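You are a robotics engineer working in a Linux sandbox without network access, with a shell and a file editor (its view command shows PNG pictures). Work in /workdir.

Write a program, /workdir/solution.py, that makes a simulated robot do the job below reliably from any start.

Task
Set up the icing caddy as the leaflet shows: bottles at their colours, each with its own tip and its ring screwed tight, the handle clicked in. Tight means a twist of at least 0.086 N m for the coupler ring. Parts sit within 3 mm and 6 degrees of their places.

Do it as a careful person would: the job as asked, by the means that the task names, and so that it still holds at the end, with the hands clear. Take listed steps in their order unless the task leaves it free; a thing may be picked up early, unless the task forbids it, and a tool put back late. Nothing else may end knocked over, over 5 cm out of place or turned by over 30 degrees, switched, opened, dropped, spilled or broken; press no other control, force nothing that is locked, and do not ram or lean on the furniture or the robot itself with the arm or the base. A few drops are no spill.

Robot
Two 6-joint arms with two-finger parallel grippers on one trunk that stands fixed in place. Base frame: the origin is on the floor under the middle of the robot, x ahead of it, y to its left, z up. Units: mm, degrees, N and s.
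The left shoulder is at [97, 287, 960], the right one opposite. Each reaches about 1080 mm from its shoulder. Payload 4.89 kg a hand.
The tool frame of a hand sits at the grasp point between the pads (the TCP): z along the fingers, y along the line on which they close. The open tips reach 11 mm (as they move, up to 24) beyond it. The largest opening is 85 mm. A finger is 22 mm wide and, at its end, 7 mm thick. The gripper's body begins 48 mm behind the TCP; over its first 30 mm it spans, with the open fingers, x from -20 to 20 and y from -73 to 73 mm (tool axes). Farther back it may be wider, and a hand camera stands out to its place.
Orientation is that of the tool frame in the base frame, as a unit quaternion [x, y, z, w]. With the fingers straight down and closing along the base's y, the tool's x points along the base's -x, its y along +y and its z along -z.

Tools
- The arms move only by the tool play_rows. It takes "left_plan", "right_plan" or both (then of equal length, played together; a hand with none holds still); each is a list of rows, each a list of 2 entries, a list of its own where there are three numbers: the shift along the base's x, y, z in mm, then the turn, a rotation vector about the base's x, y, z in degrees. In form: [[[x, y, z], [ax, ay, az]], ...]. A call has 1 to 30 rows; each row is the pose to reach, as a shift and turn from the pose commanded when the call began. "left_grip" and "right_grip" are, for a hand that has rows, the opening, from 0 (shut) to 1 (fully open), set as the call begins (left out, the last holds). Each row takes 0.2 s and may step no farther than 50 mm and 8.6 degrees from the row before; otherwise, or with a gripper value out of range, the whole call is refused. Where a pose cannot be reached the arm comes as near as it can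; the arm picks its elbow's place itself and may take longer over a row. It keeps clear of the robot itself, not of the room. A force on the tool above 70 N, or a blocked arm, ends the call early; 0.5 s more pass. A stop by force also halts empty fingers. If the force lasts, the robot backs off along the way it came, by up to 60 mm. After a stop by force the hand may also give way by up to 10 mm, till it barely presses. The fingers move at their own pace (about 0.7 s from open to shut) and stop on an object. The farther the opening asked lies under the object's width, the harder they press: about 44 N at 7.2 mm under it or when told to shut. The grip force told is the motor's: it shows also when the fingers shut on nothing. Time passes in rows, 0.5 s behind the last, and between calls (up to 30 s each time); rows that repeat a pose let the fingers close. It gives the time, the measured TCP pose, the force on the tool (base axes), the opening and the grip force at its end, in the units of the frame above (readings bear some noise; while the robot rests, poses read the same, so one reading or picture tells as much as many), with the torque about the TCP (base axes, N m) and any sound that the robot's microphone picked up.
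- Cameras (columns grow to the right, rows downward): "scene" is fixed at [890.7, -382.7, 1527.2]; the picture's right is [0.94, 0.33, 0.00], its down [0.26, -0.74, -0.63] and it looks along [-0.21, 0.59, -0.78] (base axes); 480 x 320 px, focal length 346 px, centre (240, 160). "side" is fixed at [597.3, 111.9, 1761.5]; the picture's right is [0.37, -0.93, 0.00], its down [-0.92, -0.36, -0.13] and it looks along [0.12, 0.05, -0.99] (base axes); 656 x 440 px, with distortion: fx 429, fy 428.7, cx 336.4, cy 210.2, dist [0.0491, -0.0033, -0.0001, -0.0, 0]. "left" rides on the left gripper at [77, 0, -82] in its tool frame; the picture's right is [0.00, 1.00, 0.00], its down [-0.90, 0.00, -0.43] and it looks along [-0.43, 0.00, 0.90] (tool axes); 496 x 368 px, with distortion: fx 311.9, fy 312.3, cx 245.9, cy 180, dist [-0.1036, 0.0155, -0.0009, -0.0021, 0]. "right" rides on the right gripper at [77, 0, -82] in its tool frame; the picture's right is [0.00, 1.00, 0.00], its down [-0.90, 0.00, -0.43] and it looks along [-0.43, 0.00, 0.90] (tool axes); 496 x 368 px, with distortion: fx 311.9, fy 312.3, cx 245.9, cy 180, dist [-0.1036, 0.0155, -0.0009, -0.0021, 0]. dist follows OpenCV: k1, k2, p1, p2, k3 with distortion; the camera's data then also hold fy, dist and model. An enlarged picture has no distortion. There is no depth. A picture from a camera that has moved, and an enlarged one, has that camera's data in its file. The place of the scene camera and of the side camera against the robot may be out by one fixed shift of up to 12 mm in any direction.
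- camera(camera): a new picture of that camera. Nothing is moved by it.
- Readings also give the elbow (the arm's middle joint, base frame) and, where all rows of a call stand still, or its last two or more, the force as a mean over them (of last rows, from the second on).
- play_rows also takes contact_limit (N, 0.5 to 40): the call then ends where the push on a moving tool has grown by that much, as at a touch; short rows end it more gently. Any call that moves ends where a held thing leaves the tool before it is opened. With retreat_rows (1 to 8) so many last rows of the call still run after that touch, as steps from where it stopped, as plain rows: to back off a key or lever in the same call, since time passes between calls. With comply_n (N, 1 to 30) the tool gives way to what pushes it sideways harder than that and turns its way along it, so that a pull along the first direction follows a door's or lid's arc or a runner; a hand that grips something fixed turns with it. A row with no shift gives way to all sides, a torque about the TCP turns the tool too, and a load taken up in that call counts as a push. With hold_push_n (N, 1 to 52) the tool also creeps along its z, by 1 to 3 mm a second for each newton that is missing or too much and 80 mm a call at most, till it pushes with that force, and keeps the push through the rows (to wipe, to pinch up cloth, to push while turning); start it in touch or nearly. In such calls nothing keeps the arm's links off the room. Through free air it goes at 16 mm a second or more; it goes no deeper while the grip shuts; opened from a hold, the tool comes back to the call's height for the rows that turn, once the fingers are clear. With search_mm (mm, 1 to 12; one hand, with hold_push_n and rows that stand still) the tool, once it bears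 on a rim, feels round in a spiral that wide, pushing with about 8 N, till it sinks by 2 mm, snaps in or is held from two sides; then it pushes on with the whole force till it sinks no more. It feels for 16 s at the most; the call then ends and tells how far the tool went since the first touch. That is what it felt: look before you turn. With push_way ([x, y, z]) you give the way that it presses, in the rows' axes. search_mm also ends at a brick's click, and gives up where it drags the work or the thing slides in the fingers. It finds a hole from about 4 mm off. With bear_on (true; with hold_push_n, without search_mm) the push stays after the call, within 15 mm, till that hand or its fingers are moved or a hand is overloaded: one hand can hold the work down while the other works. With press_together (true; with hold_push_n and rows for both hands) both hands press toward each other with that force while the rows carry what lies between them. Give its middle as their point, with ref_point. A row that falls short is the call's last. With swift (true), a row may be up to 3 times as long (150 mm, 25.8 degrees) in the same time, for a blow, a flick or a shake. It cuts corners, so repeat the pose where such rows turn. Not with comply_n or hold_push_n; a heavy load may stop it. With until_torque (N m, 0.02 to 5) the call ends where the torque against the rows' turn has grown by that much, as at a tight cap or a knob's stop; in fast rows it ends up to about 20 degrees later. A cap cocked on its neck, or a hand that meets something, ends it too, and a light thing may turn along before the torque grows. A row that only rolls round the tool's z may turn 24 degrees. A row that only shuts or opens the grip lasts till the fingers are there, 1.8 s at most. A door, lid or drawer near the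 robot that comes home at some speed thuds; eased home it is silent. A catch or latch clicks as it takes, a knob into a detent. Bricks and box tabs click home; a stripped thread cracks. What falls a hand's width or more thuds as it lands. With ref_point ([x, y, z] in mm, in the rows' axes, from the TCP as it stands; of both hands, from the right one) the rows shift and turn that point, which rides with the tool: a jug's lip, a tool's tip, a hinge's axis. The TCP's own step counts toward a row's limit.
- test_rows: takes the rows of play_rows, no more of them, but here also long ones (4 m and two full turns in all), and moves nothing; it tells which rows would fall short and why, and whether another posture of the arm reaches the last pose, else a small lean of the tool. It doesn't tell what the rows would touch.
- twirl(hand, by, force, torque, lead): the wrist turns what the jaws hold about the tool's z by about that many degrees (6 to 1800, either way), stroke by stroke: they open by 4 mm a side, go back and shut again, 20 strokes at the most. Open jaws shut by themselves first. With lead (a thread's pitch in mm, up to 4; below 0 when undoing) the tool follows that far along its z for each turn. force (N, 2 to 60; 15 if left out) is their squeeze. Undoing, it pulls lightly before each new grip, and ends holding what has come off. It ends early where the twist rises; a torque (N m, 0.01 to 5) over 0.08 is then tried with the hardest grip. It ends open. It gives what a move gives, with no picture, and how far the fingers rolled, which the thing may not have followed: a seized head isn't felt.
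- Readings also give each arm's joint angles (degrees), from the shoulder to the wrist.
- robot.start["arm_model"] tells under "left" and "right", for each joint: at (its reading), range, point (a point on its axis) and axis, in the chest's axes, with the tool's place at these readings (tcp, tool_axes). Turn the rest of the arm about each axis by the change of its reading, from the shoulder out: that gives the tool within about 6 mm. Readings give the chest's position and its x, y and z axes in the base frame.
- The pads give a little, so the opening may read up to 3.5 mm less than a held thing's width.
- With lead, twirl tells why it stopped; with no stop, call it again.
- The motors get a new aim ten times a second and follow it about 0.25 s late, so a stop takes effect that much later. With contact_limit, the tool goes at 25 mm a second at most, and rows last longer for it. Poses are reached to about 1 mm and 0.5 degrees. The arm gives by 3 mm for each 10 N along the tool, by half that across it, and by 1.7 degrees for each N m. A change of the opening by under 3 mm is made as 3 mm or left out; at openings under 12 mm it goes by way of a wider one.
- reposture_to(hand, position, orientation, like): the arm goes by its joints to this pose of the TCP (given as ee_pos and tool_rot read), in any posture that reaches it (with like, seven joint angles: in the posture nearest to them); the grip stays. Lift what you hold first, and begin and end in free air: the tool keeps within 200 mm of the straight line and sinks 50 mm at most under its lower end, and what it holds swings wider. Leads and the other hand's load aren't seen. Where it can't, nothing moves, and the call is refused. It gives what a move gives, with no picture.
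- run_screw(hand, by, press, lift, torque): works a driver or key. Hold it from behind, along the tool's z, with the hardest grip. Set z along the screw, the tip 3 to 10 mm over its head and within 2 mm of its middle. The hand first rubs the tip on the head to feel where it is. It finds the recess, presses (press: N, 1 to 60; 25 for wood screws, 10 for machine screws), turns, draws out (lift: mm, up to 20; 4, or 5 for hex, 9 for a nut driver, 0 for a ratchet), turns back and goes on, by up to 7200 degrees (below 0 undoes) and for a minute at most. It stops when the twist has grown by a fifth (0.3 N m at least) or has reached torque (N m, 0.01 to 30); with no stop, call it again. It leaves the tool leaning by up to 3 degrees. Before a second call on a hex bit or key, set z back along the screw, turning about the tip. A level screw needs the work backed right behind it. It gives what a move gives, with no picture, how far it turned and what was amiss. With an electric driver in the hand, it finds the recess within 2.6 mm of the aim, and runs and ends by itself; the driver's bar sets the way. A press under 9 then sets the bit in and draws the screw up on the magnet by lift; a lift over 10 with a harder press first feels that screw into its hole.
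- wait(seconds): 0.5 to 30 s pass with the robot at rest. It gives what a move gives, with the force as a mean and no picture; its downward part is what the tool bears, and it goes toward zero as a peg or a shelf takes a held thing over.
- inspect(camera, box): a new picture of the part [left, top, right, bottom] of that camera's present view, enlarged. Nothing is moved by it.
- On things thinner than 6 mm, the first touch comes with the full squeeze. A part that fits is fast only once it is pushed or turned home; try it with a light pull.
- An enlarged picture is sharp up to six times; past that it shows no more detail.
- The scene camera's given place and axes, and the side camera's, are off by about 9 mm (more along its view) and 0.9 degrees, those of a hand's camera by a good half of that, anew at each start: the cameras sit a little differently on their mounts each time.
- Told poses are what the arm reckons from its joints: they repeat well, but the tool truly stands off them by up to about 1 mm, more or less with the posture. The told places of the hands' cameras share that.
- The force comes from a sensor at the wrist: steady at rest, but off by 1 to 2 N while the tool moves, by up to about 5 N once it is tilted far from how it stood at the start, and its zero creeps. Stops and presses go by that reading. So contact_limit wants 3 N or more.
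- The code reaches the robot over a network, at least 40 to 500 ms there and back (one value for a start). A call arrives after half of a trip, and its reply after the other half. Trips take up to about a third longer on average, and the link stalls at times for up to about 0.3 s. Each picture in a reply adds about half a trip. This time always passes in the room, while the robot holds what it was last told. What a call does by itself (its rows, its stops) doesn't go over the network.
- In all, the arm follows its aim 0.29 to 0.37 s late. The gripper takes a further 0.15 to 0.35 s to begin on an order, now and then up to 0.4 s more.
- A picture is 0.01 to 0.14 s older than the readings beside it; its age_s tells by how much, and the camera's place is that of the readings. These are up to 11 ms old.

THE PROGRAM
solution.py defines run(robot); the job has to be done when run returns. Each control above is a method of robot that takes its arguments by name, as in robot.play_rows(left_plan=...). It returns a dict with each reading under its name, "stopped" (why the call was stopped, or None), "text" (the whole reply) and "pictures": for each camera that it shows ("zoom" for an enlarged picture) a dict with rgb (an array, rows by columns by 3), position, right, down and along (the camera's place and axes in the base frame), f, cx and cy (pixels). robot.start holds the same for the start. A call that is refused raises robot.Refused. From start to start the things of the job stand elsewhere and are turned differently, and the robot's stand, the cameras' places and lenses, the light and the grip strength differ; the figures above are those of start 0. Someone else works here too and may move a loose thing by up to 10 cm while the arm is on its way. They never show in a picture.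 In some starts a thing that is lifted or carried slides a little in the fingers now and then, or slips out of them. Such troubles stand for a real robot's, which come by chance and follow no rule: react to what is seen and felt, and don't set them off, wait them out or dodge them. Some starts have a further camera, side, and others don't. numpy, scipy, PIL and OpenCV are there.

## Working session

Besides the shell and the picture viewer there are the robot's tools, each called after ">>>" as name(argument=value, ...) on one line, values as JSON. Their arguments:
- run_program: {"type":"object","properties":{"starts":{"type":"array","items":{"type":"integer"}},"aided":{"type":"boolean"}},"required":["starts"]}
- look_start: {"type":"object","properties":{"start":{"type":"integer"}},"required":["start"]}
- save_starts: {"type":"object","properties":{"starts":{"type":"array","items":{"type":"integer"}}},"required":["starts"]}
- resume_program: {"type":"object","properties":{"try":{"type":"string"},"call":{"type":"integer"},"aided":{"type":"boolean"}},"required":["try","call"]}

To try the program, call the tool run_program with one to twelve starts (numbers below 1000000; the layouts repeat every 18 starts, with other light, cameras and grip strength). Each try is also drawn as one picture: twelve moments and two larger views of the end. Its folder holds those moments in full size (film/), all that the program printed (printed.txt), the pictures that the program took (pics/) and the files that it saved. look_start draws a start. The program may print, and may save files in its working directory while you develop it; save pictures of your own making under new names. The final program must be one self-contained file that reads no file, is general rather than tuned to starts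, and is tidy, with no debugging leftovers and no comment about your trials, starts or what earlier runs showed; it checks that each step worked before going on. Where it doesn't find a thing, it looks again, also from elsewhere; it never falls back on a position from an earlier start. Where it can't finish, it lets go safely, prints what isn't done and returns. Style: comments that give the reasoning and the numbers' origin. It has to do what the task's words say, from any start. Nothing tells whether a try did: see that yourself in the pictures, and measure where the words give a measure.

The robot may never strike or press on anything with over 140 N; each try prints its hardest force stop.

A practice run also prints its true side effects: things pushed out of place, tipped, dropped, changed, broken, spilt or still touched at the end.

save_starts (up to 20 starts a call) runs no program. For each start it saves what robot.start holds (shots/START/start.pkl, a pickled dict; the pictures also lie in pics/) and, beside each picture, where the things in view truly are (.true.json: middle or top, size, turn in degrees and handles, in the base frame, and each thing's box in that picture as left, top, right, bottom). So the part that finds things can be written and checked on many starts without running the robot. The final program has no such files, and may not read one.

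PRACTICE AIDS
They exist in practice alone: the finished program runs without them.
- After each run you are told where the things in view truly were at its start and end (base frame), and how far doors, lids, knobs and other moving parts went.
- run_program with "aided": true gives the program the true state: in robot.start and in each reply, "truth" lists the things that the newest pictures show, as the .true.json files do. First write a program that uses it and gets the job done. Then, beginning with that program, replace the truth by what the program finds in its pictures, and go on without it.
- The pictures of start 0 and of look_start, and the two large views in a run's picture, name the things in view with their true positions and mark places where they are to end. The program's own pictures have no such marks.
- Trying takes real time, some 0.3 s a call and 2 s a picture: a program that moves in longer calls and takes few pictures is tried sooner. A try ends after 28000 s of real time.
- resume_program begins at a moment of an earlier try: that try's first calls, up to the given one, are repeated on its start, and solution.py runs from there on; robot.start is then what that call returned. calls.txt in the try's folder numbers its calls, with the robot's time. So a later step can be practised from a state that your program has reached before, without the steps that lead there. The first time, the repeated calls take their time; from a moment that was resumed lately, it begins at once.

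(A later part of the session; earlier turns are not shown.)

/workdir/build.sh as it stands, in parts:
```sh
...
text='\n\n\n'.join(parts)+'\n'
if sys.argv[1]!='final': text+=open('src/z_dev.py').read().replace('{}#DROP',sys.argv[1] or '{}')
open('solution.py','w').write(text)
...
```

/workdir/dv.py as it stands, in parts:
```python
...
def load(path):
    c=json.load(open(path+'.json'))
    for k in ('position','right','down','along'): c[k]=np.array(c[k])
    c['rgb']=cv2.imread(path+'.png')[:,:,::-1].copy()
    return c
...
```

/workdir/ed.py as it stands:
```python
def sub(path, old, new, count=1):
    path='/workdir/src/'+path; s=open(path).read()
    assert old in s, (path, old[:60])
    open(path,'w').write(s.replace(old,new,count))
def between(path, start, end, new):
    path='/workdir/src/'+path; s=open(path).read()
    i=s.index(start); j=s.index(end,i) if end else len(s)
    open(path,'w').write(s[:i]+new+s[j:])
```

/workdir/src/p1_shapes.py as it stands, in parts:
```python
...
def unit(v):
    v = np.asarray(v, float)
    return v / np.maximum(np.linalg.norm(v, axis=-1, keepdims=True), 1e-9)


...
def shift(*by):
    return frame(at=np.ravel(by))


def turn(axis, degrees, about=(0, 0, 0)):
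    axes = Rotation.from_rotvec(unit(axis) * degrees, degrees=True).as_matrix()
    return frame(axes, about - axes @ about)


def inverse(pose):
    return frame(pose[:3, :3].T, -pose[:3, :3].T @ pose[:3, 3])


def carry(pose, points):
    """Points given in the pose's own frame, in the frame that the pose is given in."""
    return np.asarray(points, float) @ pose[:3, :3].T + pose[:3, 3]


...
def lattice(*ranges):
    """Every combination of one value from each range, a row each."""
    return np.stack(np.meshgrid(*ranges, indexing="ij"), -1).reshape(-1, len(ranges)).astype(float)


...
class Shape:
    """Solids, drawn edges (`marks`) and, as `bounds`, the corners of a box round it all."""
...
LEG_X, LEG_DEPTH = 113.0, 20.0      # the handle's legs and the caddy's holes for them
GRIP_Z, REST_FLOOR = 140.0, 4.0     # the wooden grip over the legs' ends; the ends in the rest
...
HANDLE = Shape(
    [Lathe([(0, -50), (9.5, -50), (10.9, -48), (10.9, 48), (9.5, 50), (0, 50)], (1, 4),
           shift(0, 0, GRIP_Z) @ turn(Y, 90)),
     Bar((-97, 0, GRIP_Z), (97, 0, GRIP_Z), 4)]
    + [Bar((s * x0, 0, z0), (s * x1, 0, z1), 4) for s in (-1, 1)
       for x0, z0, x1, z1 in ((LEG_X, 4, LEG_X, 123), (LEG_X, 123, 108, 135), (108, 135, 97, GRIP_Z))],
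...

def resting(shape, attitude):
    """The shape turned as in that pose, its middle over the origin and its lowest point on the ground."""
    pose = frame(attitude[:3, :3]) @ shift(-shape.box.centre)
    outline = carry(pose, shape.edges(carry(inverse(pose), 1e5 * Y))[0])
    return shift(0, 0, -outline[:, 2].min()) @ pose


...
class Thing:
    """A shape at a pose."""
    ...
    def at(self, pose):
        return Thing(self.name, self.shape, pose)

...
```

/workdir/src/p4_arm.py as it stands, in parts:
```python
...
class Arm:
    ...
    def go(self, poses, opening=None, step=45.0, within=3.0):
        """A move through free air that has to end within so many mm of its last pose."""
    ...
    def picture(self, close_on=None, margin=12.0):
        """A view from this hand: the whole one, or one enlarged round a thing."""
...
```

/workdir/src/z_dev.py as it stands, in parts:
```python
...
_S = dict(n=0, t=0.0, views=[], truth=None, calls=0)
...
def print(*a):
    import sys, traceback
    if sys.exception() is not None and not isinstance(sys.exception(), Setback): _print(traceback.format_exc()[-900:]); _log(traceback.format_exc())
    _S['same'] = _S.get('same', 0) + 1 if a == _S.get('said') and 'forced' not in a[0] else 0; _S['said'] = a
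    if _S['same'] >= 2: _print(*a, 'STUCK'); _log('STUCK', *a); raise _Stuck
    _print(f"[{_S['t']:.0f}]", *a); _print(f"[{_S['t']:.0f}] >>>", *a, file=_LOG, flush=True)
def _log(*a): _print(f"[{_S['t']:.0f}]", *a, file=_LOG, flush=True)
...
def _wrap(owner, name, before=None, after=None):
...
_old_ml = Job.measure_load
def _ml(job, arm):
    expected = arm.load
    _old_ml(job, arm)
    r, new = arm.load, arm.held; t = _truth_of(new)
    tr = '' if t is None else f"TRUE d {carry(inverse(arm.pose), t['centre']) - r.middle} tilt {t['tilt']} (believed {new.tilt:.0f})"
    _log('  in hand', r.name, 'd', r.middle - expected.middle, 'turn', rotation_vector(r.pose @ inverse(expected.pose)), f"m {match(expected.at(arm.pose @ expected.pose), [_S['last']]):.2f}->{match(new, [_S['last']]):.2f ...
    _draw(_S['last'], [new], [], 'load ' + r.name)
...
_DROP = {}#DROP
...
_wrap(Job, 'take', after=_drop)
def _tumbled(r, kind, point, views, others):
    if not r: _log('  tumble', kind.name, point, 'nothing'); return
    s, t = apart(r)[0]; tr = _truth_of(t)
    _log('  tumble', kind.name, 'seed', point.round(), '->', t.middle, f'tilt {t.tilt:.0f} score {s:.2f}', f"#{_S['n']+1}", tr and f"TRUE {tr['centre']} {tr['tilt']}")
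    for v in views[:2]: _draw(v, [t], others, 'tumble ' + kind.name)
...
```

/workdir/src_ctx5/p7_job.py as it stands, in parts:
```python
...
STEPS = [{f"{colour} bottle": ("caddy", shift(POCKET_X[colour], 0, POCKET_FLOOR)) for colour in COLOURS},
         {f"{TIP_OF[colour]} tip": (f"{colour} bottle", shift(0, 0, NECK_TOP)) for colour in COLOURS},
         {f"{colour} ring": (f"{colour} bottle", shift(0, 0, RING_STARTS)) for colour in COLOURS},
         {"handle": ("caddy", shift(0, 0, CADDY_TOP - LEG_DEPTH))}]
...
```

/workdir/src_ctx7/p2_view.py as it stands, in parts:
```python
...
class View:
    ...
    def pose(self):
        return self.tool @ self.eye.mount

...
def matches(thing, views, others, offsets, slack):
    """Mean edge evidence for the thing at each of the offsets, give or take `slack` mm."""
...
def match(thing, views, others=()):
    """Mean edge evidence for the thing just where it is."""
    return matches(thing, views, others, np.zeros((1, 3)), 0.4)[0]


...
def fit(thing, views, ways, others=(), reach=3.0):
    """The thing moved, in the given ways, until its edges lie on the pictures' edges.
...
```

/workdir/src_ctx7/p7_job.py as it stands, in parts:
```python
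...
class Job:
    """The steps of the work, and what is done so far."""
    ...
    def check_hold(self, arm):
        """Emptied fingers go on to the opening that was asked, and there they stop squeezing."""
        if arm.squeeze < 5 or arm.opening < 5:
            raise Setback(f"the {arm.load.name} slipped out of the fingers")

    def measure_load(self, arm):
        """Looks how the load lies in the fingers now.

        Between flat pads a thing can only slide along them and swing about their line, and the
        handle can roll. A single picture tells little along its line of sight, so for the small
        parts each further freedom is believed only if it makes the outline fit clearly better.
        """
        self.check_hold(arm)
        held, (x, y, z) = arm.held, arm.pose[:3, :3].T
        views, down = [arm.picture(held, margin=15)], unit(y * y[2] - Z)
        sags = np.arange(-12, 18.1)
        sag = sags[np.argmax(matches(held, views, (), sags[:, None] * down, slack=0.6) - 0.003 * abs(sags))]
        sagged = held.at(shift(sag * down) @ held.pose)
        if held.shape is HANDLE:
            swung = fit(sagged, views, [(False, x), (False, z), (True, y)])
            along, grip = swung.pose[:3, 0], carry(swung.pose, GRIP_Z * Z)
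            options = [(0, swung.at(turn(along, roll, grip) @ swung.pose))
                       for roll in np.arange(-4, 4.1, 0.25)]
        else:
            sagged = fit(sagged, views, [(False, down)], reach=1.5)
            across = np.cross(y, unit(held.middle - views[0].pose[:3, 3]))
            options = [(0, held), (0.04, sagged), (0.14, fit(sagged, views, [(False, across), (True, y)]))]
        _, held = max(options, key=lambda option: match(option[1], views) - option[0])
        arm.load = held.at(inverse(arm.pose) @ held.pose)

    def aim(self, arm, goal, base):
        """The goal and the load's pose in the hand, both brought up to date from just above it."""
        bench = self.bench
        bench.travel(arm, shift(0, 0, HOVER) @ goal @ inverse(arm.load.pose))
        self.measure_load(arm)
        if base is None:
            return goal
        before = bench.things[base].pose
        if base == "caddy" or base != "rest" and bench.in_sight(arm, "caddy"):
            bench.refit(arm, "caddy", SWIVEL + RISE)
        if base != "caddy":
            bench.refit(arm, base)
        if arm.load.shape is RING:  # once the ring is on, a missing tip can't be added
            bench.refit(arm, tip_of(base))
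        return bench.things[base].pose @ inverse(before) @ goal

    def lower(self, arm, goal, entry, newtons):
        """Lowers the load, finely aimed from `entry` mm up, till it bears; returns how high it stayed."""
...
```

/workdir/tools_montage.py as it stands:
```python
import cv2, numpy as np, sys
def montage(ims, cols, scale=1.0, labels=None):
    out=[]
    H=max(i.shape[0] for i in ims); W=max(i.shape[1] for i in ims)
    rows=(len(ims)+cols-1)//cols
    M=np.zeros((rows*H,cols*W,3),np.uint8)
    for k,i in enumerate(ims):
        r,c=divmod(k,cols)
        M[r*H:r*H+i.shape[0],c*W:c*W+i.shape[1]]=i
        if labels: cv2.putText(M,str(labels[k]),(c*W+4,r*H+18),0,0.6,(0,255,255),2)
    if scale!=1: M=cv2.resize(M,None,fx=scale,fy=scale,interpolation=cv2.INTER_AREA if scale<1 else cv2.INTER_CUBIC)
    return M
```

```bash
cd /workdir && cat dev.py | head -80; ls runs | tail -8; awk '/TAKE handle/{f=1} f' runs/030_start416/log.txt | cut -c1-190 | head -60
```

```text
import glob,pickle,sys,time
exec(''.join(open(f).read() for f in sorted(glob.glob('/workdir/src/p*.py'))))
from tools_montage import montage
np.set_printoptions(precision=2,suppress=True,linewidth=220)
def mkview(d,eye):
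    c=d['cam']; Rc=np.c_[c['right'],c['down'],c['along']]; u,_,vt=np.linalg.svd(Rc)
    tool=frame(u@vt@NOMINAL_MOUNT[:3,:3].T,d['p'])
    v=View(c,tool,d['w'],eye); v.tag=d['tag']; return v
def loadset(s):
    D,T=pickle.load(open(f'/workdir/data/{s}.pkl','rb')); eye=Eye()
    V=[mkview(d,eye) for d in D]
    eye.grey=np.median(np.vstack([v.rgb[20:200,60:-60].reshape(-1,3) for v in V if v.tag=='survey']),0)
    return V,T,eye
def draw(view,things,scale=1,others=()):
    im=np.clip(view.rgb/view.eye.grey*95,0,255).astype(np.uint8)[:,:,::-1]
    im=cv2.resize(im,None,fx=scale,fy=scale,interpolation=cv2.INTER_CUBIC).copy()
    for t in things:
        p,n=seen_edges(t,view,[o for o in list(things)+list(others) if o is not t])
        for u in view.project(p): cv2.circle(im,tuple(((u+.5)*scale*8-4).astype(int)),6,(0,0,255),-1,cv2.LINE_AA,3)
    m=cv2.resize(view.mask(),None,fx=scale,fy=scale,interpolation=cv2.INTER_NEAREST).astype(np.uint8)
    cv2.drawContours(im,cv2.findContours(m,cv2.RETR_LIST,cv2.CHAIN_APPROX_NONE)[0],-1,(0,255,0),1)
    return im
def calibrated(s):
    import os
    V,T,eye=loadset(s); S=[v for v in V if v.tag=='survey']; A=[v for v in V if v.tag in('survey','calib','calibz')]
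    calibrate_on_fingers(S); c=np.array(T['icing caddy']['centre'])
    cad=calibrate_on_thing(Thing('caddy',CADDY,shift(c-[0,0,20])@turn(Z,90)),A,S)
    return V,T,eye,cad
def truth_thing(name,t,off=np.zeros(3)):
    c=np.array(t['centre'])+off; R=turn(Z,t['yaw'])
    if 'tip' in name: sh=TIPS[name.split()[0]]
    elif 'ring' in name: sh=RING
    elif 'icing bottle' in name: sh=BOTTLE
    elif name=='nozzle stand': sh=RACK
    elif name=='handle rest': sh=REST; R=turn(Z,t['yaw']+90)
    elif name=='caddy handle': sh=HANDLE
    elif name=='icing caddy': sh=CADDY; R=turn(Z,t['yaw']+180)
    else: return None
    if sh in (RING,BOTTLE,HANDLE): c=c+[0,0,.5]
    return Thing(name,sh,shift(c)@R@shift(-sh.box.centre))
def quick(s):
    V,T,eye=loadset(s); m,cp=pickle.load(open('/workdir/data/mounts.pkl','rb'))[s]; eye.mount=m; eye.calibrated=True
    off=cp[:3,3]+[0,0,20]-T['icing caddy']['centre']
    return V,T,eye,Thing('caddy',CADDY,cp),off
ALL=list(range(18,36))+[36,41,43]
TN={'caddy':'icing caddy','rack':'nozzle stand','rest':'handle rest','ring':'coupler ring','handle':'caddy handle'}
def truths(T,name):
    n=TN.get(name) or name.replace(' ',' icing ')
    return [t for k,t in T.items() if k.startswith(n)]
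SHAPE_OF=lambda n: HANDLE if n=='handle' else kinds(n)[0].shape
class FakeRobot:
    def __init__(s,k=0): s.start=pickle.load(open(f'/workdir/shots/{k%18}/start.pkl','rb'))
class NoClutter:
    name='clutter'
    def distance(s,p,e=None): return np.full(p.shape[:-1],99.)
def loadrun(run):
    run=sorted(glob.glob(f'/workdir/runs/{run}*'))[-1]; d=pickle.load(open(run+'/dev.pkl','rb')); eyes={}
    for side,(m,g) in d['eyes'].items():
        e=eyes[side]=Eye(); e.mount,e.grey,e.calibrated=m,g,True
    V=[]
    for v in d['views']:
        v['pic']['rgb']=cv2.imdecode(v['pic']['rgb'],1); w=View(v['pic'],v['tool'],v['opening'],eyes[v['side']])
        w.t=v['t']; w.side_ok=v['side']=='left'; w.things={n:Thing(n,SHAPE_OF(n),p) for n,p in v['things'].items()}; w.truth=v.get('truth')
        w.load=v['load'] and Thing(v['load'][0],SHAPE_OF(v['load'][0]),v['load'][1]); V.append(w)
    job=Job(FakeRobot(int(run.split('start')[1]))); job.left.eye,job.right.eye=eyes['left'],eyes['right']
    b=job.bench; b.level=d['level']; b.things=dict(V[-1].things); b.clutter=NoClutter()
    b.wall=b.things['rest'].middle[1]+95 if 'rest' in b.things else 600
    return V,job
def close_cases(pat='*'):
    for f in sorted(glob.glob(f'/workdir/data/close_{pat}.pkl')):
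        L,eyes,level=pickle.load(open(f,'rb'))
        for t,name,vs in L:
            V=[]
            for v in vs:
                e=Eye(); e.mount,e.grey=eyes[v['side']]; e.calibrated=True
                pic=dict(v['pic'],rgb=cv2.imdecode(v['pic']['rgb'],1)); V.append(View(pic,v['tool'],v['opening'],e))
            things={n:Thing(n,SHAPE_OF(n),p) for n,p in vs[0]['things'].items()}; seed=things.pop(name)
            key='ring' if 'ring' in name else name.replace(' ',' icing ')
            tr=[x for x in vs[-1]['truth'] if key in x['name'] and np.linalg.norm(x['centre']-seed.middle)<25]
            yield f.split('close_')[1][:-4]+f'@{t}',name,seed,V,things,level,(tr[0] if tr else None)
029_start319
029_start328
030_start400
030_start409
030_start413
030_start414
030_start415
030_start416
[1672] TAKE handle left cost 4.7 open 50 lean 28 yaw 1 -> lean 28 yaw -84 [885.5 300.8 758.9]
[1678]   refit handle d [-1.1 -1.9 -0. ] turn [0.  0.  0.8] m 0.49 #111
[1700]   in hand handle d [ 1.2 -0.5  3.3] turn [0.5 2.9 0.1] m 0.42->0.48 w 21.7 g 29.2 #112 
[1700]   refit caddy d [ 0.2 -0.3 -0.6] turn [0.  0.  0.1] m 0.58 #113
[1711]     l [882.5 300.6 926.6] F [ 0.5  0.8 -1. ] Tz -0.04 w 21.7 g 28.3 | touch 
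[1711]   lowered 20.8
[1711]   in hand handle d [ 1.5 -0.3 -2.9] turn [0.2 0.4 0.1] m 0.35->0.40 w 21.7 g 28.3 #114 
[1714]   in hand handle d [0.7 0.  0.9] turn [ 0.  -0.1  0. ] m 0.43->0.44 w 21.7 g 28.2 #115 
[1714]   refit caddy d [-0.1  0.1  0.1] turn [ 0.  0. -0.] m 0.58 #116
[1725]     l [883.  299.5 925.8] F [-0.1  0.  -1.7] Tz 0.0 w 21.7 g 28.7 | touch 
[1725]   lowered 22.0
[1725]   in hand handle d [1.3 0.  1.3] turn [-0.   1.5  0. ] m 0.34->0.38 w 21.7 g 28.7 #117 
[1728]   in hand handle d [ 0.2  0.  -0.1] turn [-0.   0.1  0. ] m 0.40->0.40 w 21.7 g 28.6 #118 
[1728]   refit caddy d [ 0.1 -0.1  0.3] turn [0. 0. 0.] m 0.58 #119
[1739]     l [886.1 299.4 925.8] F [-0.1  0.2 -1.7] Tz 0.0 w 21.7 g 28.6 | touch 
[1739]   lowered 20.9
[1739]   in hand handle d [-1.1 -4.  -1. ] turn [ 3.9 -0.1  0.7] m 0.27->0.36 w 21.7 g 28.6 #120 
[1742]   in hand handle d [ 0.5  0.7 -1.6] turn [-0.7 -0.2 -0.1] m 0.40->0.41 w 21.7 g 28.4 #121 
[1742]   refit caddy d [-0.2 -0.1 -0.2] turn [0. 0. 0.] m 0.58 #122
[1753]     l [878.8 300.4 924. ] F [ 0.7 -0.1  1.1] Tz 0.0 w 21.7 g 29.0 | touch 
[1753]   lowered 20.2
[1753]   in hand handle d [0.4 0.  0.5] turn [ 0.   0.7 -0. ] m 0.40->0.44 w 21.7 g 29.0 #123 
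[1757]   in hand handle d [-0.2  0.   0.5] turn [0. 0. 0.] m 0.41->0.41 w 21.7 g 29.3 #124 
[1757]   refit caddy d [0.1 0.4 0. ] turn [0. 0. 0.] m 0.58 #125
[1768]     l [882.6 303.7 921.8] F [ 0.3 -1.5 -0.6] Tz -0.03 w 21.7 g 29.1 | touch 
[1768]   lowered 17.2
[1768]   in hand handle d [-0.1  0.  -0.3] turn [-0.  -0.2  0. ] m 0.47->0.47 w 21.7 g 29.1 #126 
[1772]   in hand handle d [ 0.1 -0.2 -1.5] turn [ 0.2 -0.3  0. ] m 0.48->0.49 w 21.7 g 29.2 #127 
[1772]   refit caddy d [-0.1 -0.3  0.1] turn [ 0.  0. -0.] m 0.58 #128
[1780]     l [883.3 296.1 923.7] F [0.1 0.5 0.2] Tz -0.06 w 21.7 g 28.9 | touch 
[1780]   lowered 20.4
[1780]   in hand handle d [ 0.1 -0.   1. ] turn [ 0.   0.4 -0. ] m 0.46->0.46 w 21.7 g 28.9 #129 
[1782] >>> Setback: the handle didn't go into its place.
[1788]   in hand handle d [ 0.1 -0.  -0.8] turn [ 0.  -0.1  0. ] m 0.49->0.49 w 21.7 g 28.6 #130 
[1788]   refit rest d [-0.1 -0.9  0. ] turn [0. 0. 0.] m 0.69 #131
[1798]     l [865.7 576.3 917.1] F [-0.3 -0.9  1.1] Tz 0.05 w 21.7 g 28.7 | touch 
[1798]   lowered 29.4
[1798]   in hand handle d [ 0.  -0.2 -0.1] turn [ 0.2 -0.1  0. ] m 0.50->0.50 w 21.7 g 28.7 #132 
[1801]   in hand handle d [-0.1  0.   0.5] turn [-0.   0.1 -0. ] m 0.48->0.48 w 21.7 g 28.1 #133 
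[1801]   refit rest d [ 0.1 -0.   0. ] turn [ 0.  0. -0.] m 0.69 #134
[1811]     l [866.4 575.  917.9] F [ 0.4 -1.1  1.3] Tz 0.04 w 21.7 g 29.0 | touch 
[1811]   lowered 29.7
[1811]   in hand handle d [ 0.2 -0.2 -0.2] turn [0.2 0.1 0. ] m 0.50->0.52 w 21.7 g 29.0 #135 
[1815]   in hand handle d [-0.2 -0.5  0. ] turn [ 0.5 -0.1  0.1] m 0.49->0.48 w 21.7 g 28.4 #136 
[1815]   refit rest d [-0.3  0.1  0. ] turn [0. 0. 0.] m 0.69 #137
[1825]     l [869.6 575.2 917.8] F [ 0.7 -0.4  1.2] Tz 0.04 w 21.3 g 28.6 | touch 
[1825]   lowered 29.5
[1825]   in hand handle d [-0.1 -0.5  0.2] turn [ 0.5 -0.   0.1] m 0.48->0.49 w 21.3 g 28.6 #138 
[1828]   in hand handle d [-0.2 -0.2 -2.3] turn [ 0.2 -0.8  0. ] m 0.48->0.49 w 21.3 g 28.9 #139 
[1828]   refit rest d [ 0.2 -0.   0. ] turn [0. 0. 0.] m 0.69 #140
[1838]     l [862.7 576.  917.9] F [ 0.  -0.8  0.9] Tz 0.03 w 21.3 g 29.3 | touch 
[1838]   lowered 31.0
[1838]   in hand handle d [-0.  -0.2  0.9] turn [0.2 0.2 0. ] m 0.47->0.48 w 21.3 g 29.3 #141 
[1842]   in hand handle d [-0.1 -0.2 -1.6] turn [ 0.2 -0.5  0. ] m 0.46->0.45 w 21.3 g 28.9 #142 
[1842]   refit rest d [-0.1 -0.2  0. ] turn [ 0.  0. -0.] m 0.70 #143
[1851]     l [866.7 579.1 918.5] F [ 0.  -0.8  0.8] Tz 0.07 w 21.3 g 28.9 | touch 
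[1851]   lowered 31.9
[1851]   in hand handle d [-0.3 -0.   0.7] turn [-0.  -0.1  0. ] m 0.46->0.47 w 21.3 g 28.9 #144 
[1855]   in hand handle d [-0.  -0.2 -0.7] turn [ 0.2 -0.2  0. ] m 0.46->0.46 w 21.3 g 28.7 #145 
[1855]   refit rest d [0.1 0.1 0. ] turn [ 0.  0. -0.] m 0.70 #146
```

```bash
cd /workdir && cat src/p5_plan.py | sed -n 1,200p; cat t_hcases.py
```

```text
# ---------------------------------------------------------------------------------------------
# Planning: ways to hold a part, and routes that touch nothing
# ---------------------------------------------------------------------------------------------

HOVER = 65.0  # the hand comes straight down from this height; there the part is in mid-picture


def looking(yaw, lean):
    """The hand turned to the left by `yaw`, its fingers leaning away from the camera by `lean`."""
    return turn(Z, yaw) @ turn(Y, -lean) @ DOWN


def aimed_at(point, yaw, lean, distance):
    """The tool's pose that shows the point 8 degrees above mid-picture, clear of the fingers."""
    sight = NOMINAL_MOUNT @ turn(X, 8) @ shift(0, 0, distance)
    return shift(point) @ looking(yaw, lean) @ shift(-sight[:3, 3])


class Grasp:
    """The tool's pose in a part's frame, the part's width there and the opening to come with.

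    Costs only rank the choices: 1 is about as bad as a lean of 20 degrees.
    """

    def __init__(self, pose, width, opening, cost):
        self.pose, self.width, self.opening, self.cost = pose, width, opening, cost


def pinches(width, floor, openings, leans, pose=np.eye(4), cost=0):
    """Grasps across a standing part's axis, with the pads' lowest corner `floor` mm up the part."""
    return [Grasp(pose @ shift(0, 0, floor + 11 * abs(np.sin(np.radians(lean)))) @ turn(Y, lean) @ DOWN
                  @ shift(0, 0, -finger_reach(width)), width, opening, cost + (lean / 20) ** 2 + 2 * k)
            for lean in sorted({sign * lean for lean in leans for sign in (-1, 1)})
            for k, opening in enumerate(openings)]


def lying_pinches(shape, z, width, opening, leans, skews=(0,), cost=6):
    """Grasps on a fallen part, through its axis at z and down to 1 mm over the bench."""
    point, grasps = carry(LYING[shape], z * Z), []
    for lean, skew, camera_side in itertools.product(leans, skews, (0, 180)):
        depth = min((point[2] - 1 - 11 * abs(np.sin(np.radians(lean)))) / np.cos(np.radians(lean)), 10)
        tool = (shift(point) @ turn(Z, skew) @ turn(Y, lean) @ DOWN @ turn(Z, camera_side)
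                @ shift(0, 0, depth - finger_reach(width)))
        grasps.append(Grasp(inverse(LYING[shape]) @ tool, width, opening,
                            cost + (lean / 30) ** 2 + (wrap(skew, 90) / 12) ** 2))
    return grasps


def bottle_grasps():
    """By the body, above the 28 mm that go into the pocket; failing that, by the round neck."""
    by_neck = [grasp for yaw in range(0, 90, 15)
               for grasp in pinches(NECK_WIDTH, 67, (40,), (12, 20, 30), turn(Z, yaw), cost=12)]
    return (pinches(BODY_WIDTH, 36, (60, 50), (0, 6, 12, 20, 30, 40, 50)) + by_neck
            + lying_pinches(BOTTLE, 32, BODY_WIDTH, 58, range(-45, 46, 15)))


def ring_grasps():
    """A ring that lies upside down is turned over in two quarter turns, by way of its edge."""
    return (pinches(RING_WIDTH, 2.5, (52, 42), (0, 6, 12, 20, 30, 40, 50))
            + pinches(RING_WIDTH, 2.5, (48,), (0, 25, 40, 50), inverse(RING_FLIPPED))
            + lying_pinches(RING, 8.5, RING_WIDTH, 48, (-25, 0, 25)))


def tip_grasps(shape):
    """A tip is held below its waist, since the cone above would squeeze out of the pads.

    With the flange at the pads' very edge, the hand can stand a fallen tip up; else only move it.
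    """
    return (pinches(TIP_WIDTH, 3, (32, 26), (0, 6, 12, 20, 30, 40, 50))
            + lying_pinches(shape, 9, 21, 30, (16, 20, 24), cost=7)
            + lying_pinches(shape, 6, 21, 30, range(-48, 13, 12))
            + lying_pinches(shape, 6, 21, 42, range(-48, 49, 12), (-30, -15, 15, 30), cost=8)
            + lying_pinches(shape, TIP_HEIGHT / 2, TIP_HEIGHT, 48, (-24, -12, 0, 12, 24), (90,), cost=12))


def handle_grasps():
    """The wooden grip in the middle of the pads, the hand rolled round it and leaning along it.

    Only with some roll and a lean of 15 degrees or more does the camera see a leg's end.
    """
    return [Grasp(shift(0, 0, GRIP_Z) @ turn(X, roll) @ turn(Y, lean) @ DOWN @ shift(0, 0, -5), 21.6, 50,
                  (roll / 20) ** 2 + (lean / 20) ** 2 + 8 * (roll == 0 or lean < 15))
            for roll in range(-40, 41, 8) for lean in (-20, -10, 0, 8, 15, 22, 30)]


def loose_pinches(shape, *places):
    """Grasps of last resort, for a part that fell against something.

    It is taken at (z, width) places on its axis, from any side and with any part of the pads' ends,
    as long as the fingers clear the rest of it.
    """
    grasps = [Grasp(shift(0, 0, z) @ turn(Y, lean) @ DOWN @ shift(aside, 0, depth - finger_reach(width)),
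                    width, width + 10, 40 + abs(aside) - depth / 2)
              for (z, width), lean, aside, depth
              in itertools.product(places, range(0, 360, 18), (-7, 0, 7), (3, 8))]
    return [grasp for grasp in grasps for balls in [hand_balls(grasp.width)]
            if np.all(shape.distance(carry(grasp.pose, balls[:, :3])) > balls[:, 3] - 1.5)]


# For each shape: its usual grasps, those of last resort, and a turn about its z that leaves it the same.
GRASPS = {BOTTLE: (bottle_grasps(),
                   loose_pinches(BOTTLE, *[(z, BODY_WIDTH) for z in (6, 30, 54)], (76, NECK_WIDTH)), 90),
          RING: (ring_grasps(), loose_pinches(RING, (3, RING_WIDTH), (12, RING_WIDTH)), 15),
          HANDLE: (handle_grasps(), [], 180),
          **{shape: (tip_grasps(shape), loose_pinches(shape, (0.5, 22), (8, TIP_WIDTH)), 15)
             for shape in TIPS.values()}}
STROKE, STROKE_OPENING = 90.0, 43.0  # a ring is screwed on in quarter turns, opened by 4.5 mm a side


class Transfer:
    """One pick and place: the tool takes the thing at `tool` and leaves it in the pose `goal`."""

    def __init__(self, cost, arm, thing, grasp, tool, goal):
        self.cost, self.arm, self.thing = cost, arm, thing
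        self.grasp, self.tool, self.goal = grasp, tool, goal
        self.origin = None  # where the thing was as the fingers shut
        self.weight = None  # the wrist's upward force with the thing hanging free


class Room:
    """What the arms have to keep clear of."""

    def __init__(self):
        self.things = {}
        self.clutter = None
        self.level = None  # the bench's height
        # A shelf stands on the left, so nothing of the arm may go farther that way than this.
        self.wall = 540.0  # till the bench is known: as far as the parked arm reaches

    def others(self, *names):
        return [thing for name, thing in self.things.items() if name not in names]

    def clearances(self, arm, tools, opening, ignore=(), load=None):
        """For each obstacle and tool pose, the gap left by arm, hand and load; the bench is first."""
        balls = hand_balls(opening)
        if load is not None:
            points = carry(load.pose, load.shape.edges(1000 * X)[0][::3])
            balls = np.vstack([balls, np.c_[points, np.zeros(len(points))]])
        centres = balls[:, :3] @ tools[:, :3, :3].transpose(0, 2, 1) + tools[:, None, :3, 3]
        centres, radii = np.hstack([centres, Posture(arm, tools).balls]), np.r_[balls[:, 3], Posture.RADII]
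        gaps = [(centres[..., 2] - radii).min(1) - self.level, self.wall - (centres[..., 1] + radii).max(1)]
        for thing in self.others(*ignore):  # gaps of over 25 mm needn't be known exactly
            size = np.linalg.norm(thing.shape.box.half)
            near = np.linalg.norm(centres - thing.middle, axis=-1) - radii < size + 25
            gap = np.full(near.shape, 25.0)
            gap[near] = thing.distance(centres[near]) - np.broadcast_to(radii, near.shape)[near]
            gaps.append(gap.min(1))
        return np.array(gaps + [(solid.distance(centres) - radii).min(1)
                                for solid in (self.clutter, arm.other_hand)])

    def pose_costs(self, arm, tools, openings, ignore, heights):
        """What speaks against each tool pose and the way straight up from it; inf if it won't do.

        The cost rises steeply over the last 20 mm of the arm's reach, where it follows its aim less
        well, and as a gap falls under 4 mm, which is about twice the error of a place.
        """
        cost = np.zeros(len(tools))
        for height in (0, max(heights)):
            posture = Posture(arm, shift(0, 0, height) @ tools)
            cost += np.where(posture.sound & (posture.span < LONGEST_SPAN), 0, np.inf)
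        cost += np.exp((np.minimum(posture.span, LONGEST_SPAN) - 805) / 8) + (posture.spin / 110) ** 2
        tightest = None
        for height, opening in itertools.product(heights, openings):
            fine = np.isfinite(cost)
            if not fine.any():
                return cost
            gaps = self.clearances(arm, shift(0, 0, height) @ tools[fine], opening, ignore)
            if tightest is None:
                tightest = np.full((len(gaps), len(tools)), np.inf)
            tightest[:, fine] = np.minimum(tightest[:, fine], gaps)
            cost[tightest.min(0) < 0.3] = np.inf
        return cost + 8 * np.exp(-np.maximum(tightest[1:], 0) / 4).sum(0)

    def holds(self, arm, thing, grasps, leaving=False):
        """For each grasp, the least cost of using it on the thing, and the tool's pose for that.

        When `leaving` the thing, the fingers open only as far as it takes to let go.
        """
        variants = np.array(headings(np.eye(4), GRASPS[thing.shape][2]))
        tools = thing.pose @ variants[None] @ np.array([grasp.pose for grasp in grasps])[:, None]
        # The hand comes from above, and closes on a level line unless the thing is the handle.
        slope = abs(tools[..., 2, 1]) * (thing.shape is not HANDLE)
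        sensible = (tools[..., 2, 2] < 0.1) & (slope < max(0.1, slope.min() + 0.05))
        costs = np.full(sensible.shape, np.inf)
        spans = [(grasp.width, release_opening(grasp) if leaving else grasp.opening) for grasp in grasps]
        for openings in set(spans):
            chosen = sensible & np.array([span == openings for span in spans])[:, None]
            if chosen.any():
                costs[chosen] = self.pose_costs(arm, tools[chosen], openings, [thing.name],
                                                (0, 15, 38, HOVER))
        best = costs.argmin(1)
        return costs.min(1), tools[np.arange(len(best)), best]

    def plans(self, arm, thing, goals):
        """The arm's best way to bring the thing in one hold to each goal pose that allows one."""
        for grasps in filter(None, GRASPS[thing.shape][:2]):
            taking, takes = self.holds(arm, thing, grasps)
            usable = np.isfinite(taking)
            if usable.any():
                break
from dev import *
R=[]
for run in sorted(glob.glob('runs/02[3-9]*')+glob.glob('runs/03*')):
    try: d=pickle.load(open(run+'/dev.pkl','rb'))
    except FileNotFoundError: continue
    log=open(run+'/log.txt').read(); import re
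    ts=[int(t) for t in re.findall(r'\[(\d+)\]\s+in hand handle',log)]; takes=[int(t) for t in re.findall(r'\[(\d+)\] TAKE handle',log)]
    used=set(); first={}
    for t in ts:
        k,v=next((k,v) for k,v in enumerate(d['views']) if round(v['t'])==t and v['load'] and k not in used); used.add(k)
        take=max(x for x in takes if x<=t); first.setdefault(take,v['load'][1])
        R.append(dict(tag=run[5:],t=t,take=take,nominal=first[take],view={k:v[k] for k in('pic','tool','opening')},eye=d['eyes']['left'],things=v['things']))
    for t in [int(t) for t in re.findall(r'\[(\d+)\]\s+refit handle',log)]:
        vs=[v for v in d['views'] if round(v['t'])==t and not v['load'] and v['things']['handle'][2,3]<750]
        if vs: v=vs[-1]; R.append(dict(tag=run[5:],t=t,take=None,view={k:v[k] for k in('pic','tool','opening')},eye=d['eyes']['left'],things=v['things']))
pickle.dump(R,open('data/hcases.pkl','wb')); print(len(R))
```

```bash
cd /workdir && cp -r src src_ctx8 && cat ed.py && python - <<'EOF'
from ed import *
between('src/p7_job.py','    def measure_load(self, arm):','    def aim(self, arm, goal, base):','''    def measure_load(self, arm):
        """Looks how the load lies in the fingers now.

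        Between flat pads a thing can only slide along them and swing about their line, and the
        handle can roll. A single picture tells little along its line of sight, so for the small
        parts each further freedom is believed only if it makes the outline fit clearly better.
        """
        self.check_hold(arm)
        held, y = arm.held, arm.pose[:3, 1]
        views, down = [arm.picture(held, margin=15)], unit(y * y[2] - Z)
        sags = np.arange(-12, 18.1)
        sag = sags[np.argmax(matches(held, views, (), sags[:, None] * down, slack=0.6) - 0.003 * abs(sags))]
        sagged = held.at(shift(sag * down) @ held.pose)
        if held.shape is HANDLE:
            held = self.fit_handle(arm, sagged, views)
        else:
            sagged = fit(sagged, views, [(False, down)], reach=1.5)
            across = np.cross(y, unit(held.middle - views[0].pose[:3, 3]))
            options = [(0, held), (0.04, sagged), (0.14, fit(sagged, views, [(False, across), (True, y)]))]
            _, held = max(options, key=lambda option: match(option[1], views) - option[0])
        arm.load = held.at(inverse(arm.pose) @ held.pose)

    def fit_handle(self, arm, handle, views):
        """A degree of roll or swing takes the legs' ends 2.4 mm aside, so the far one gets a picture."""
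        x, y, z = arm.pose[:3, :3].T
        end = min(carry(handle.pose, np.outer((-LEG_X, LEG_X), X)), key=x.dot)
        handle = fit(handle, views, [(False, x), (False, z)])
        views = views + [arm.picture(Thing("end", SPOT, shift(end)), margin=40)]
        along, grip = handle.pose[:3, 0], carry(handle.pose, GRIP_Z * Z)
        best = np.zeros(2)
        for rolls, swings in (np.arange(-12, 12.1, 0.5), np.arange(-6, 6.1, 1)), (np.arange(-.4, .5, .2), np.arange(-.75, .8, .25)):
            turns = best + lattice(rolls, swings)
            options = [handle.at(turn(y, swing, grip) @ turn(along, roll, grip) @ handle.pose) for roll, swing in turns]
            k = np.argmax([match(option, views) for option in options] - abs(turns) @ (0.002, 0.005))
            best = turns[k]
        return options[k]

''')
sub('src/p1_shapes.py','''

def resting(shape''','''SPOT = Shape([], -np.ones(3), np.ones(3), 1)  # just a place to look at


def resting(shape''')
sub('src/z_dev.py','''def _tumbled(''','''if _DROP.get('only'):
    del STEPS[:3]
    _wrap(Job, 'click_in', before=lambda job, arm: (_log('IN'), _S['last'] and None))
    Job.click_in = lambda job, arm: _log('IN')
def _skew(r, job, t):
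    if t.thing.name != 'handle' or not _DROP.get('skew'): return
    rng = _S.setdefault('rng', np.random.default_rng(int(job.left.lens['rgb'].sum()) % 99991))
    a = rng.uniform(-1, 1, 4) * (8, 4, 3, 3) * _DROP['skew']; g = GRIP_Z * Z; ld = t.arm.load
    _S['true_load'] = ld.pose; _log('SKEW', a)
    t.arm.load = ld.at(shift(a[2], 0, a[3]) @ ld.pose @ turn(Y, a[1], g) @ turn(X, a[0], g))
_wrap(Job, 'take', after=_skew)
def _tumbled(''')
EOF
sed -i 's/    _wrap(Job, .click_in., before.*//' src/z_dev.py
./build.sh "{'only':1,'skew':1}"; grep -n "SPOT" -B3 -A2 src/p1_shapes.py
```

```text
def sub(path, old, new, count=1):
    path='/workdir/src/'+path; s=open(path).read()
    assert old in s, (path, old[:60])
    open(path,'w').write(s.replace(old,new,count))
def between(path, start, end, new):
    path='/workdir/src/'+path; s=open(path).read()
    i=s.index(start); j=s.index(end,i) if end else len(s)
    open(path,'w').write(s[:i]+new+s[j:])
2193 solution.pyTraceback (most recent call last):
  File "<stdin>", line 2, in <module>
  File "/workdir/ed.py", line 6, in between
    path='/workdir/src/'+path; s=open(path).read()
                                 ~~~~^^^^^^
FileNotFoundError: [Errno 2] No such file or directory: '/workdir/src/src/p7_job.py'
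```

```bash
cd /workdir && python - <<'EOF'
from ed import *
between('p7_job.py','    def measure_load(self, arm):','    def aim(self, arm, goal, base):','''    def measure_load(self, arm):
        """Looks how the load lies in the fingers now.

        Between flat pads a thing can only slide along them and swing about their line, and the
        handle can roll. A single picture tells little along its line of sight, so for the small
        parts each further freedom is believed only if it makes the outline fit clearly better.
        """
        self.check_hold(arm)
        held, y = arm.held, arm.pose[:3, 1]
        views, down = [arm.picture(held, margin=15)], unit(y * y[2] - Z)
        sags = np.arange(-12, 18.1)
        sag = sags[np.argmax(matches(held, views, (), sags[:, None] * down, slack=0.6) - 0.003 * abs(sags))]
        sagged = held.at(shift(sag * down) @ held.pose)
        if held.shape is HANDLE:
            held = self.fit_handle(arm, sagged, views)
        else:
            sagged = fit(sagged, views, [(False, down)], reach=1.5)
            across = np.cross(y, unit(held.middle - views[0].pose[:3, 3]))
            options = [(0, held), (0.04, sagged), (0.14, fit(sagged, views, [(False, across), (True, y)]))]
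            _, held = max(options, key=lambda option: match(option[1], views) - option[0])
        arm.load = held.at(inverse(arm.pose) @ held.pose)

    def fit_handle(self, arm, handle, views):
        """A degree of roll or swing takes the legs' ends 2.4 mm aside, so the far one gets a picture."""
        x, y, z = arm.pose[:3, :3].T
        end = min(carry(handle.pose, np.outer((-LEG_X, LEG_X), X)), key=x.dot)
        handle = fit(handle, views, [(False, x), (False, z)])
        views = views + [arm.picture(Thing("end", SPOT, shift(end)), margin=40)]
        along, grip = handle.pose[:3, 0], carry(handle.pose, GRIP_Z * Z)
        best = np.zeros(2)
        for rolls, swings in (np.arange(-12, 12.1, 0.5), np.arange(-6, 6.1, 1)), (np.arange(-.4, .5, .2), np.arange(-.75, .8, .25)):
            turns = best + lattice(rolls, swings)
            options = [handle.at(turn(y, swing, grip) @ turn(along, roll, grip) @ handle.pose) for roll, swing in turns]
            k = np.argmax([match(option, views) for option in options] - abs(turns) @ (0.002, 0.005))
            best = turns[k]
        return options[k]

''')
sub('p1_shapes.py','''

def resting(shape''','''SPOT = Shape([], -np.ones(3), np.ones(3), 1)  # just a place to look at


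def resting(shape''')
sub('z_dev.py','''def _tumbled(''','''def _skew(job, arm, size):
    rng = _S.setdefault('rng', np.random.default_rng(int(job.left.lens['rgb'].sum()) % 99991))
    a = rng.uniform(-1, 1, 4) * (8, 4, 3, 3) * size; g = GRIP_Z * Z; ld = arm.load; _log('SKEW', a)
    arm.load = ld.at(shift(a[2], 0, a[3]) @ ld.pose @ turn(Y, a[1], g) @ turn(X, a[0], g))
def _seat_test(job, arm, goal):
    good = arm.load
    for k in range(5):
        arm.load = good
        if k: _skew(job, arm, 1)
        goal = job.aim(arm, goal, 'caddy')
        if not k: good = arm.load
        ends = np.outer((-LEG_X, LEG_X), X)
        print('ends off', (carry(inverse(good.pose) @ arm.load.pose, ends) - ends).ravel(), 'high', round(job.lower(arm, goal, 26, 6), 1) if k in (0, 4) else '')
        arm.go([shift(0, 0, 30) @ arm.pose], step=8)
    raise _Stuck
if _DROP.get('only'):
    del STEPS[:3]
    Job.seat = _seat_test
elif _DROP.get('skew'): _wrap(Job, 'take', after=lambda r, job, t: t.thing.name == 'handle' and _skew(job, t.arm, _DROP['skew']))
def _tumbled(''')
sub('z_dev.py','''    expected = arm.load
    _old_ml(job, arm)
''','''    expected = arm.load
    _old_ml(job, arm)
    if expected.shape is HANDLE: _S['views'][-1]['tag'] = 'end'
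''')
EOF
./build.sh "{'only':1}"; grep -n "SPOT" -B3 -A2 src/p1_shapes.py
```

```text
2226 solution.py
244-       for x0, z0, x1, z1 in ((LEG_X, 4, LEG_X, 123), (LEG_X, 123, 108, 135), (108, 135, 97, GRIP_Z))],
245-    (-118, -11, 0), (118, 11, 151), 5,
246-    [circle((x, 0, 1.7), 3.3, 1) for x in (-LEG_X, LEG_X)])  # the legs' round ends, as seen from above
247:SPOT = Shape([], -np.ones(3), np.ones(3), 1)  # just a place to look at
248-
249-
```

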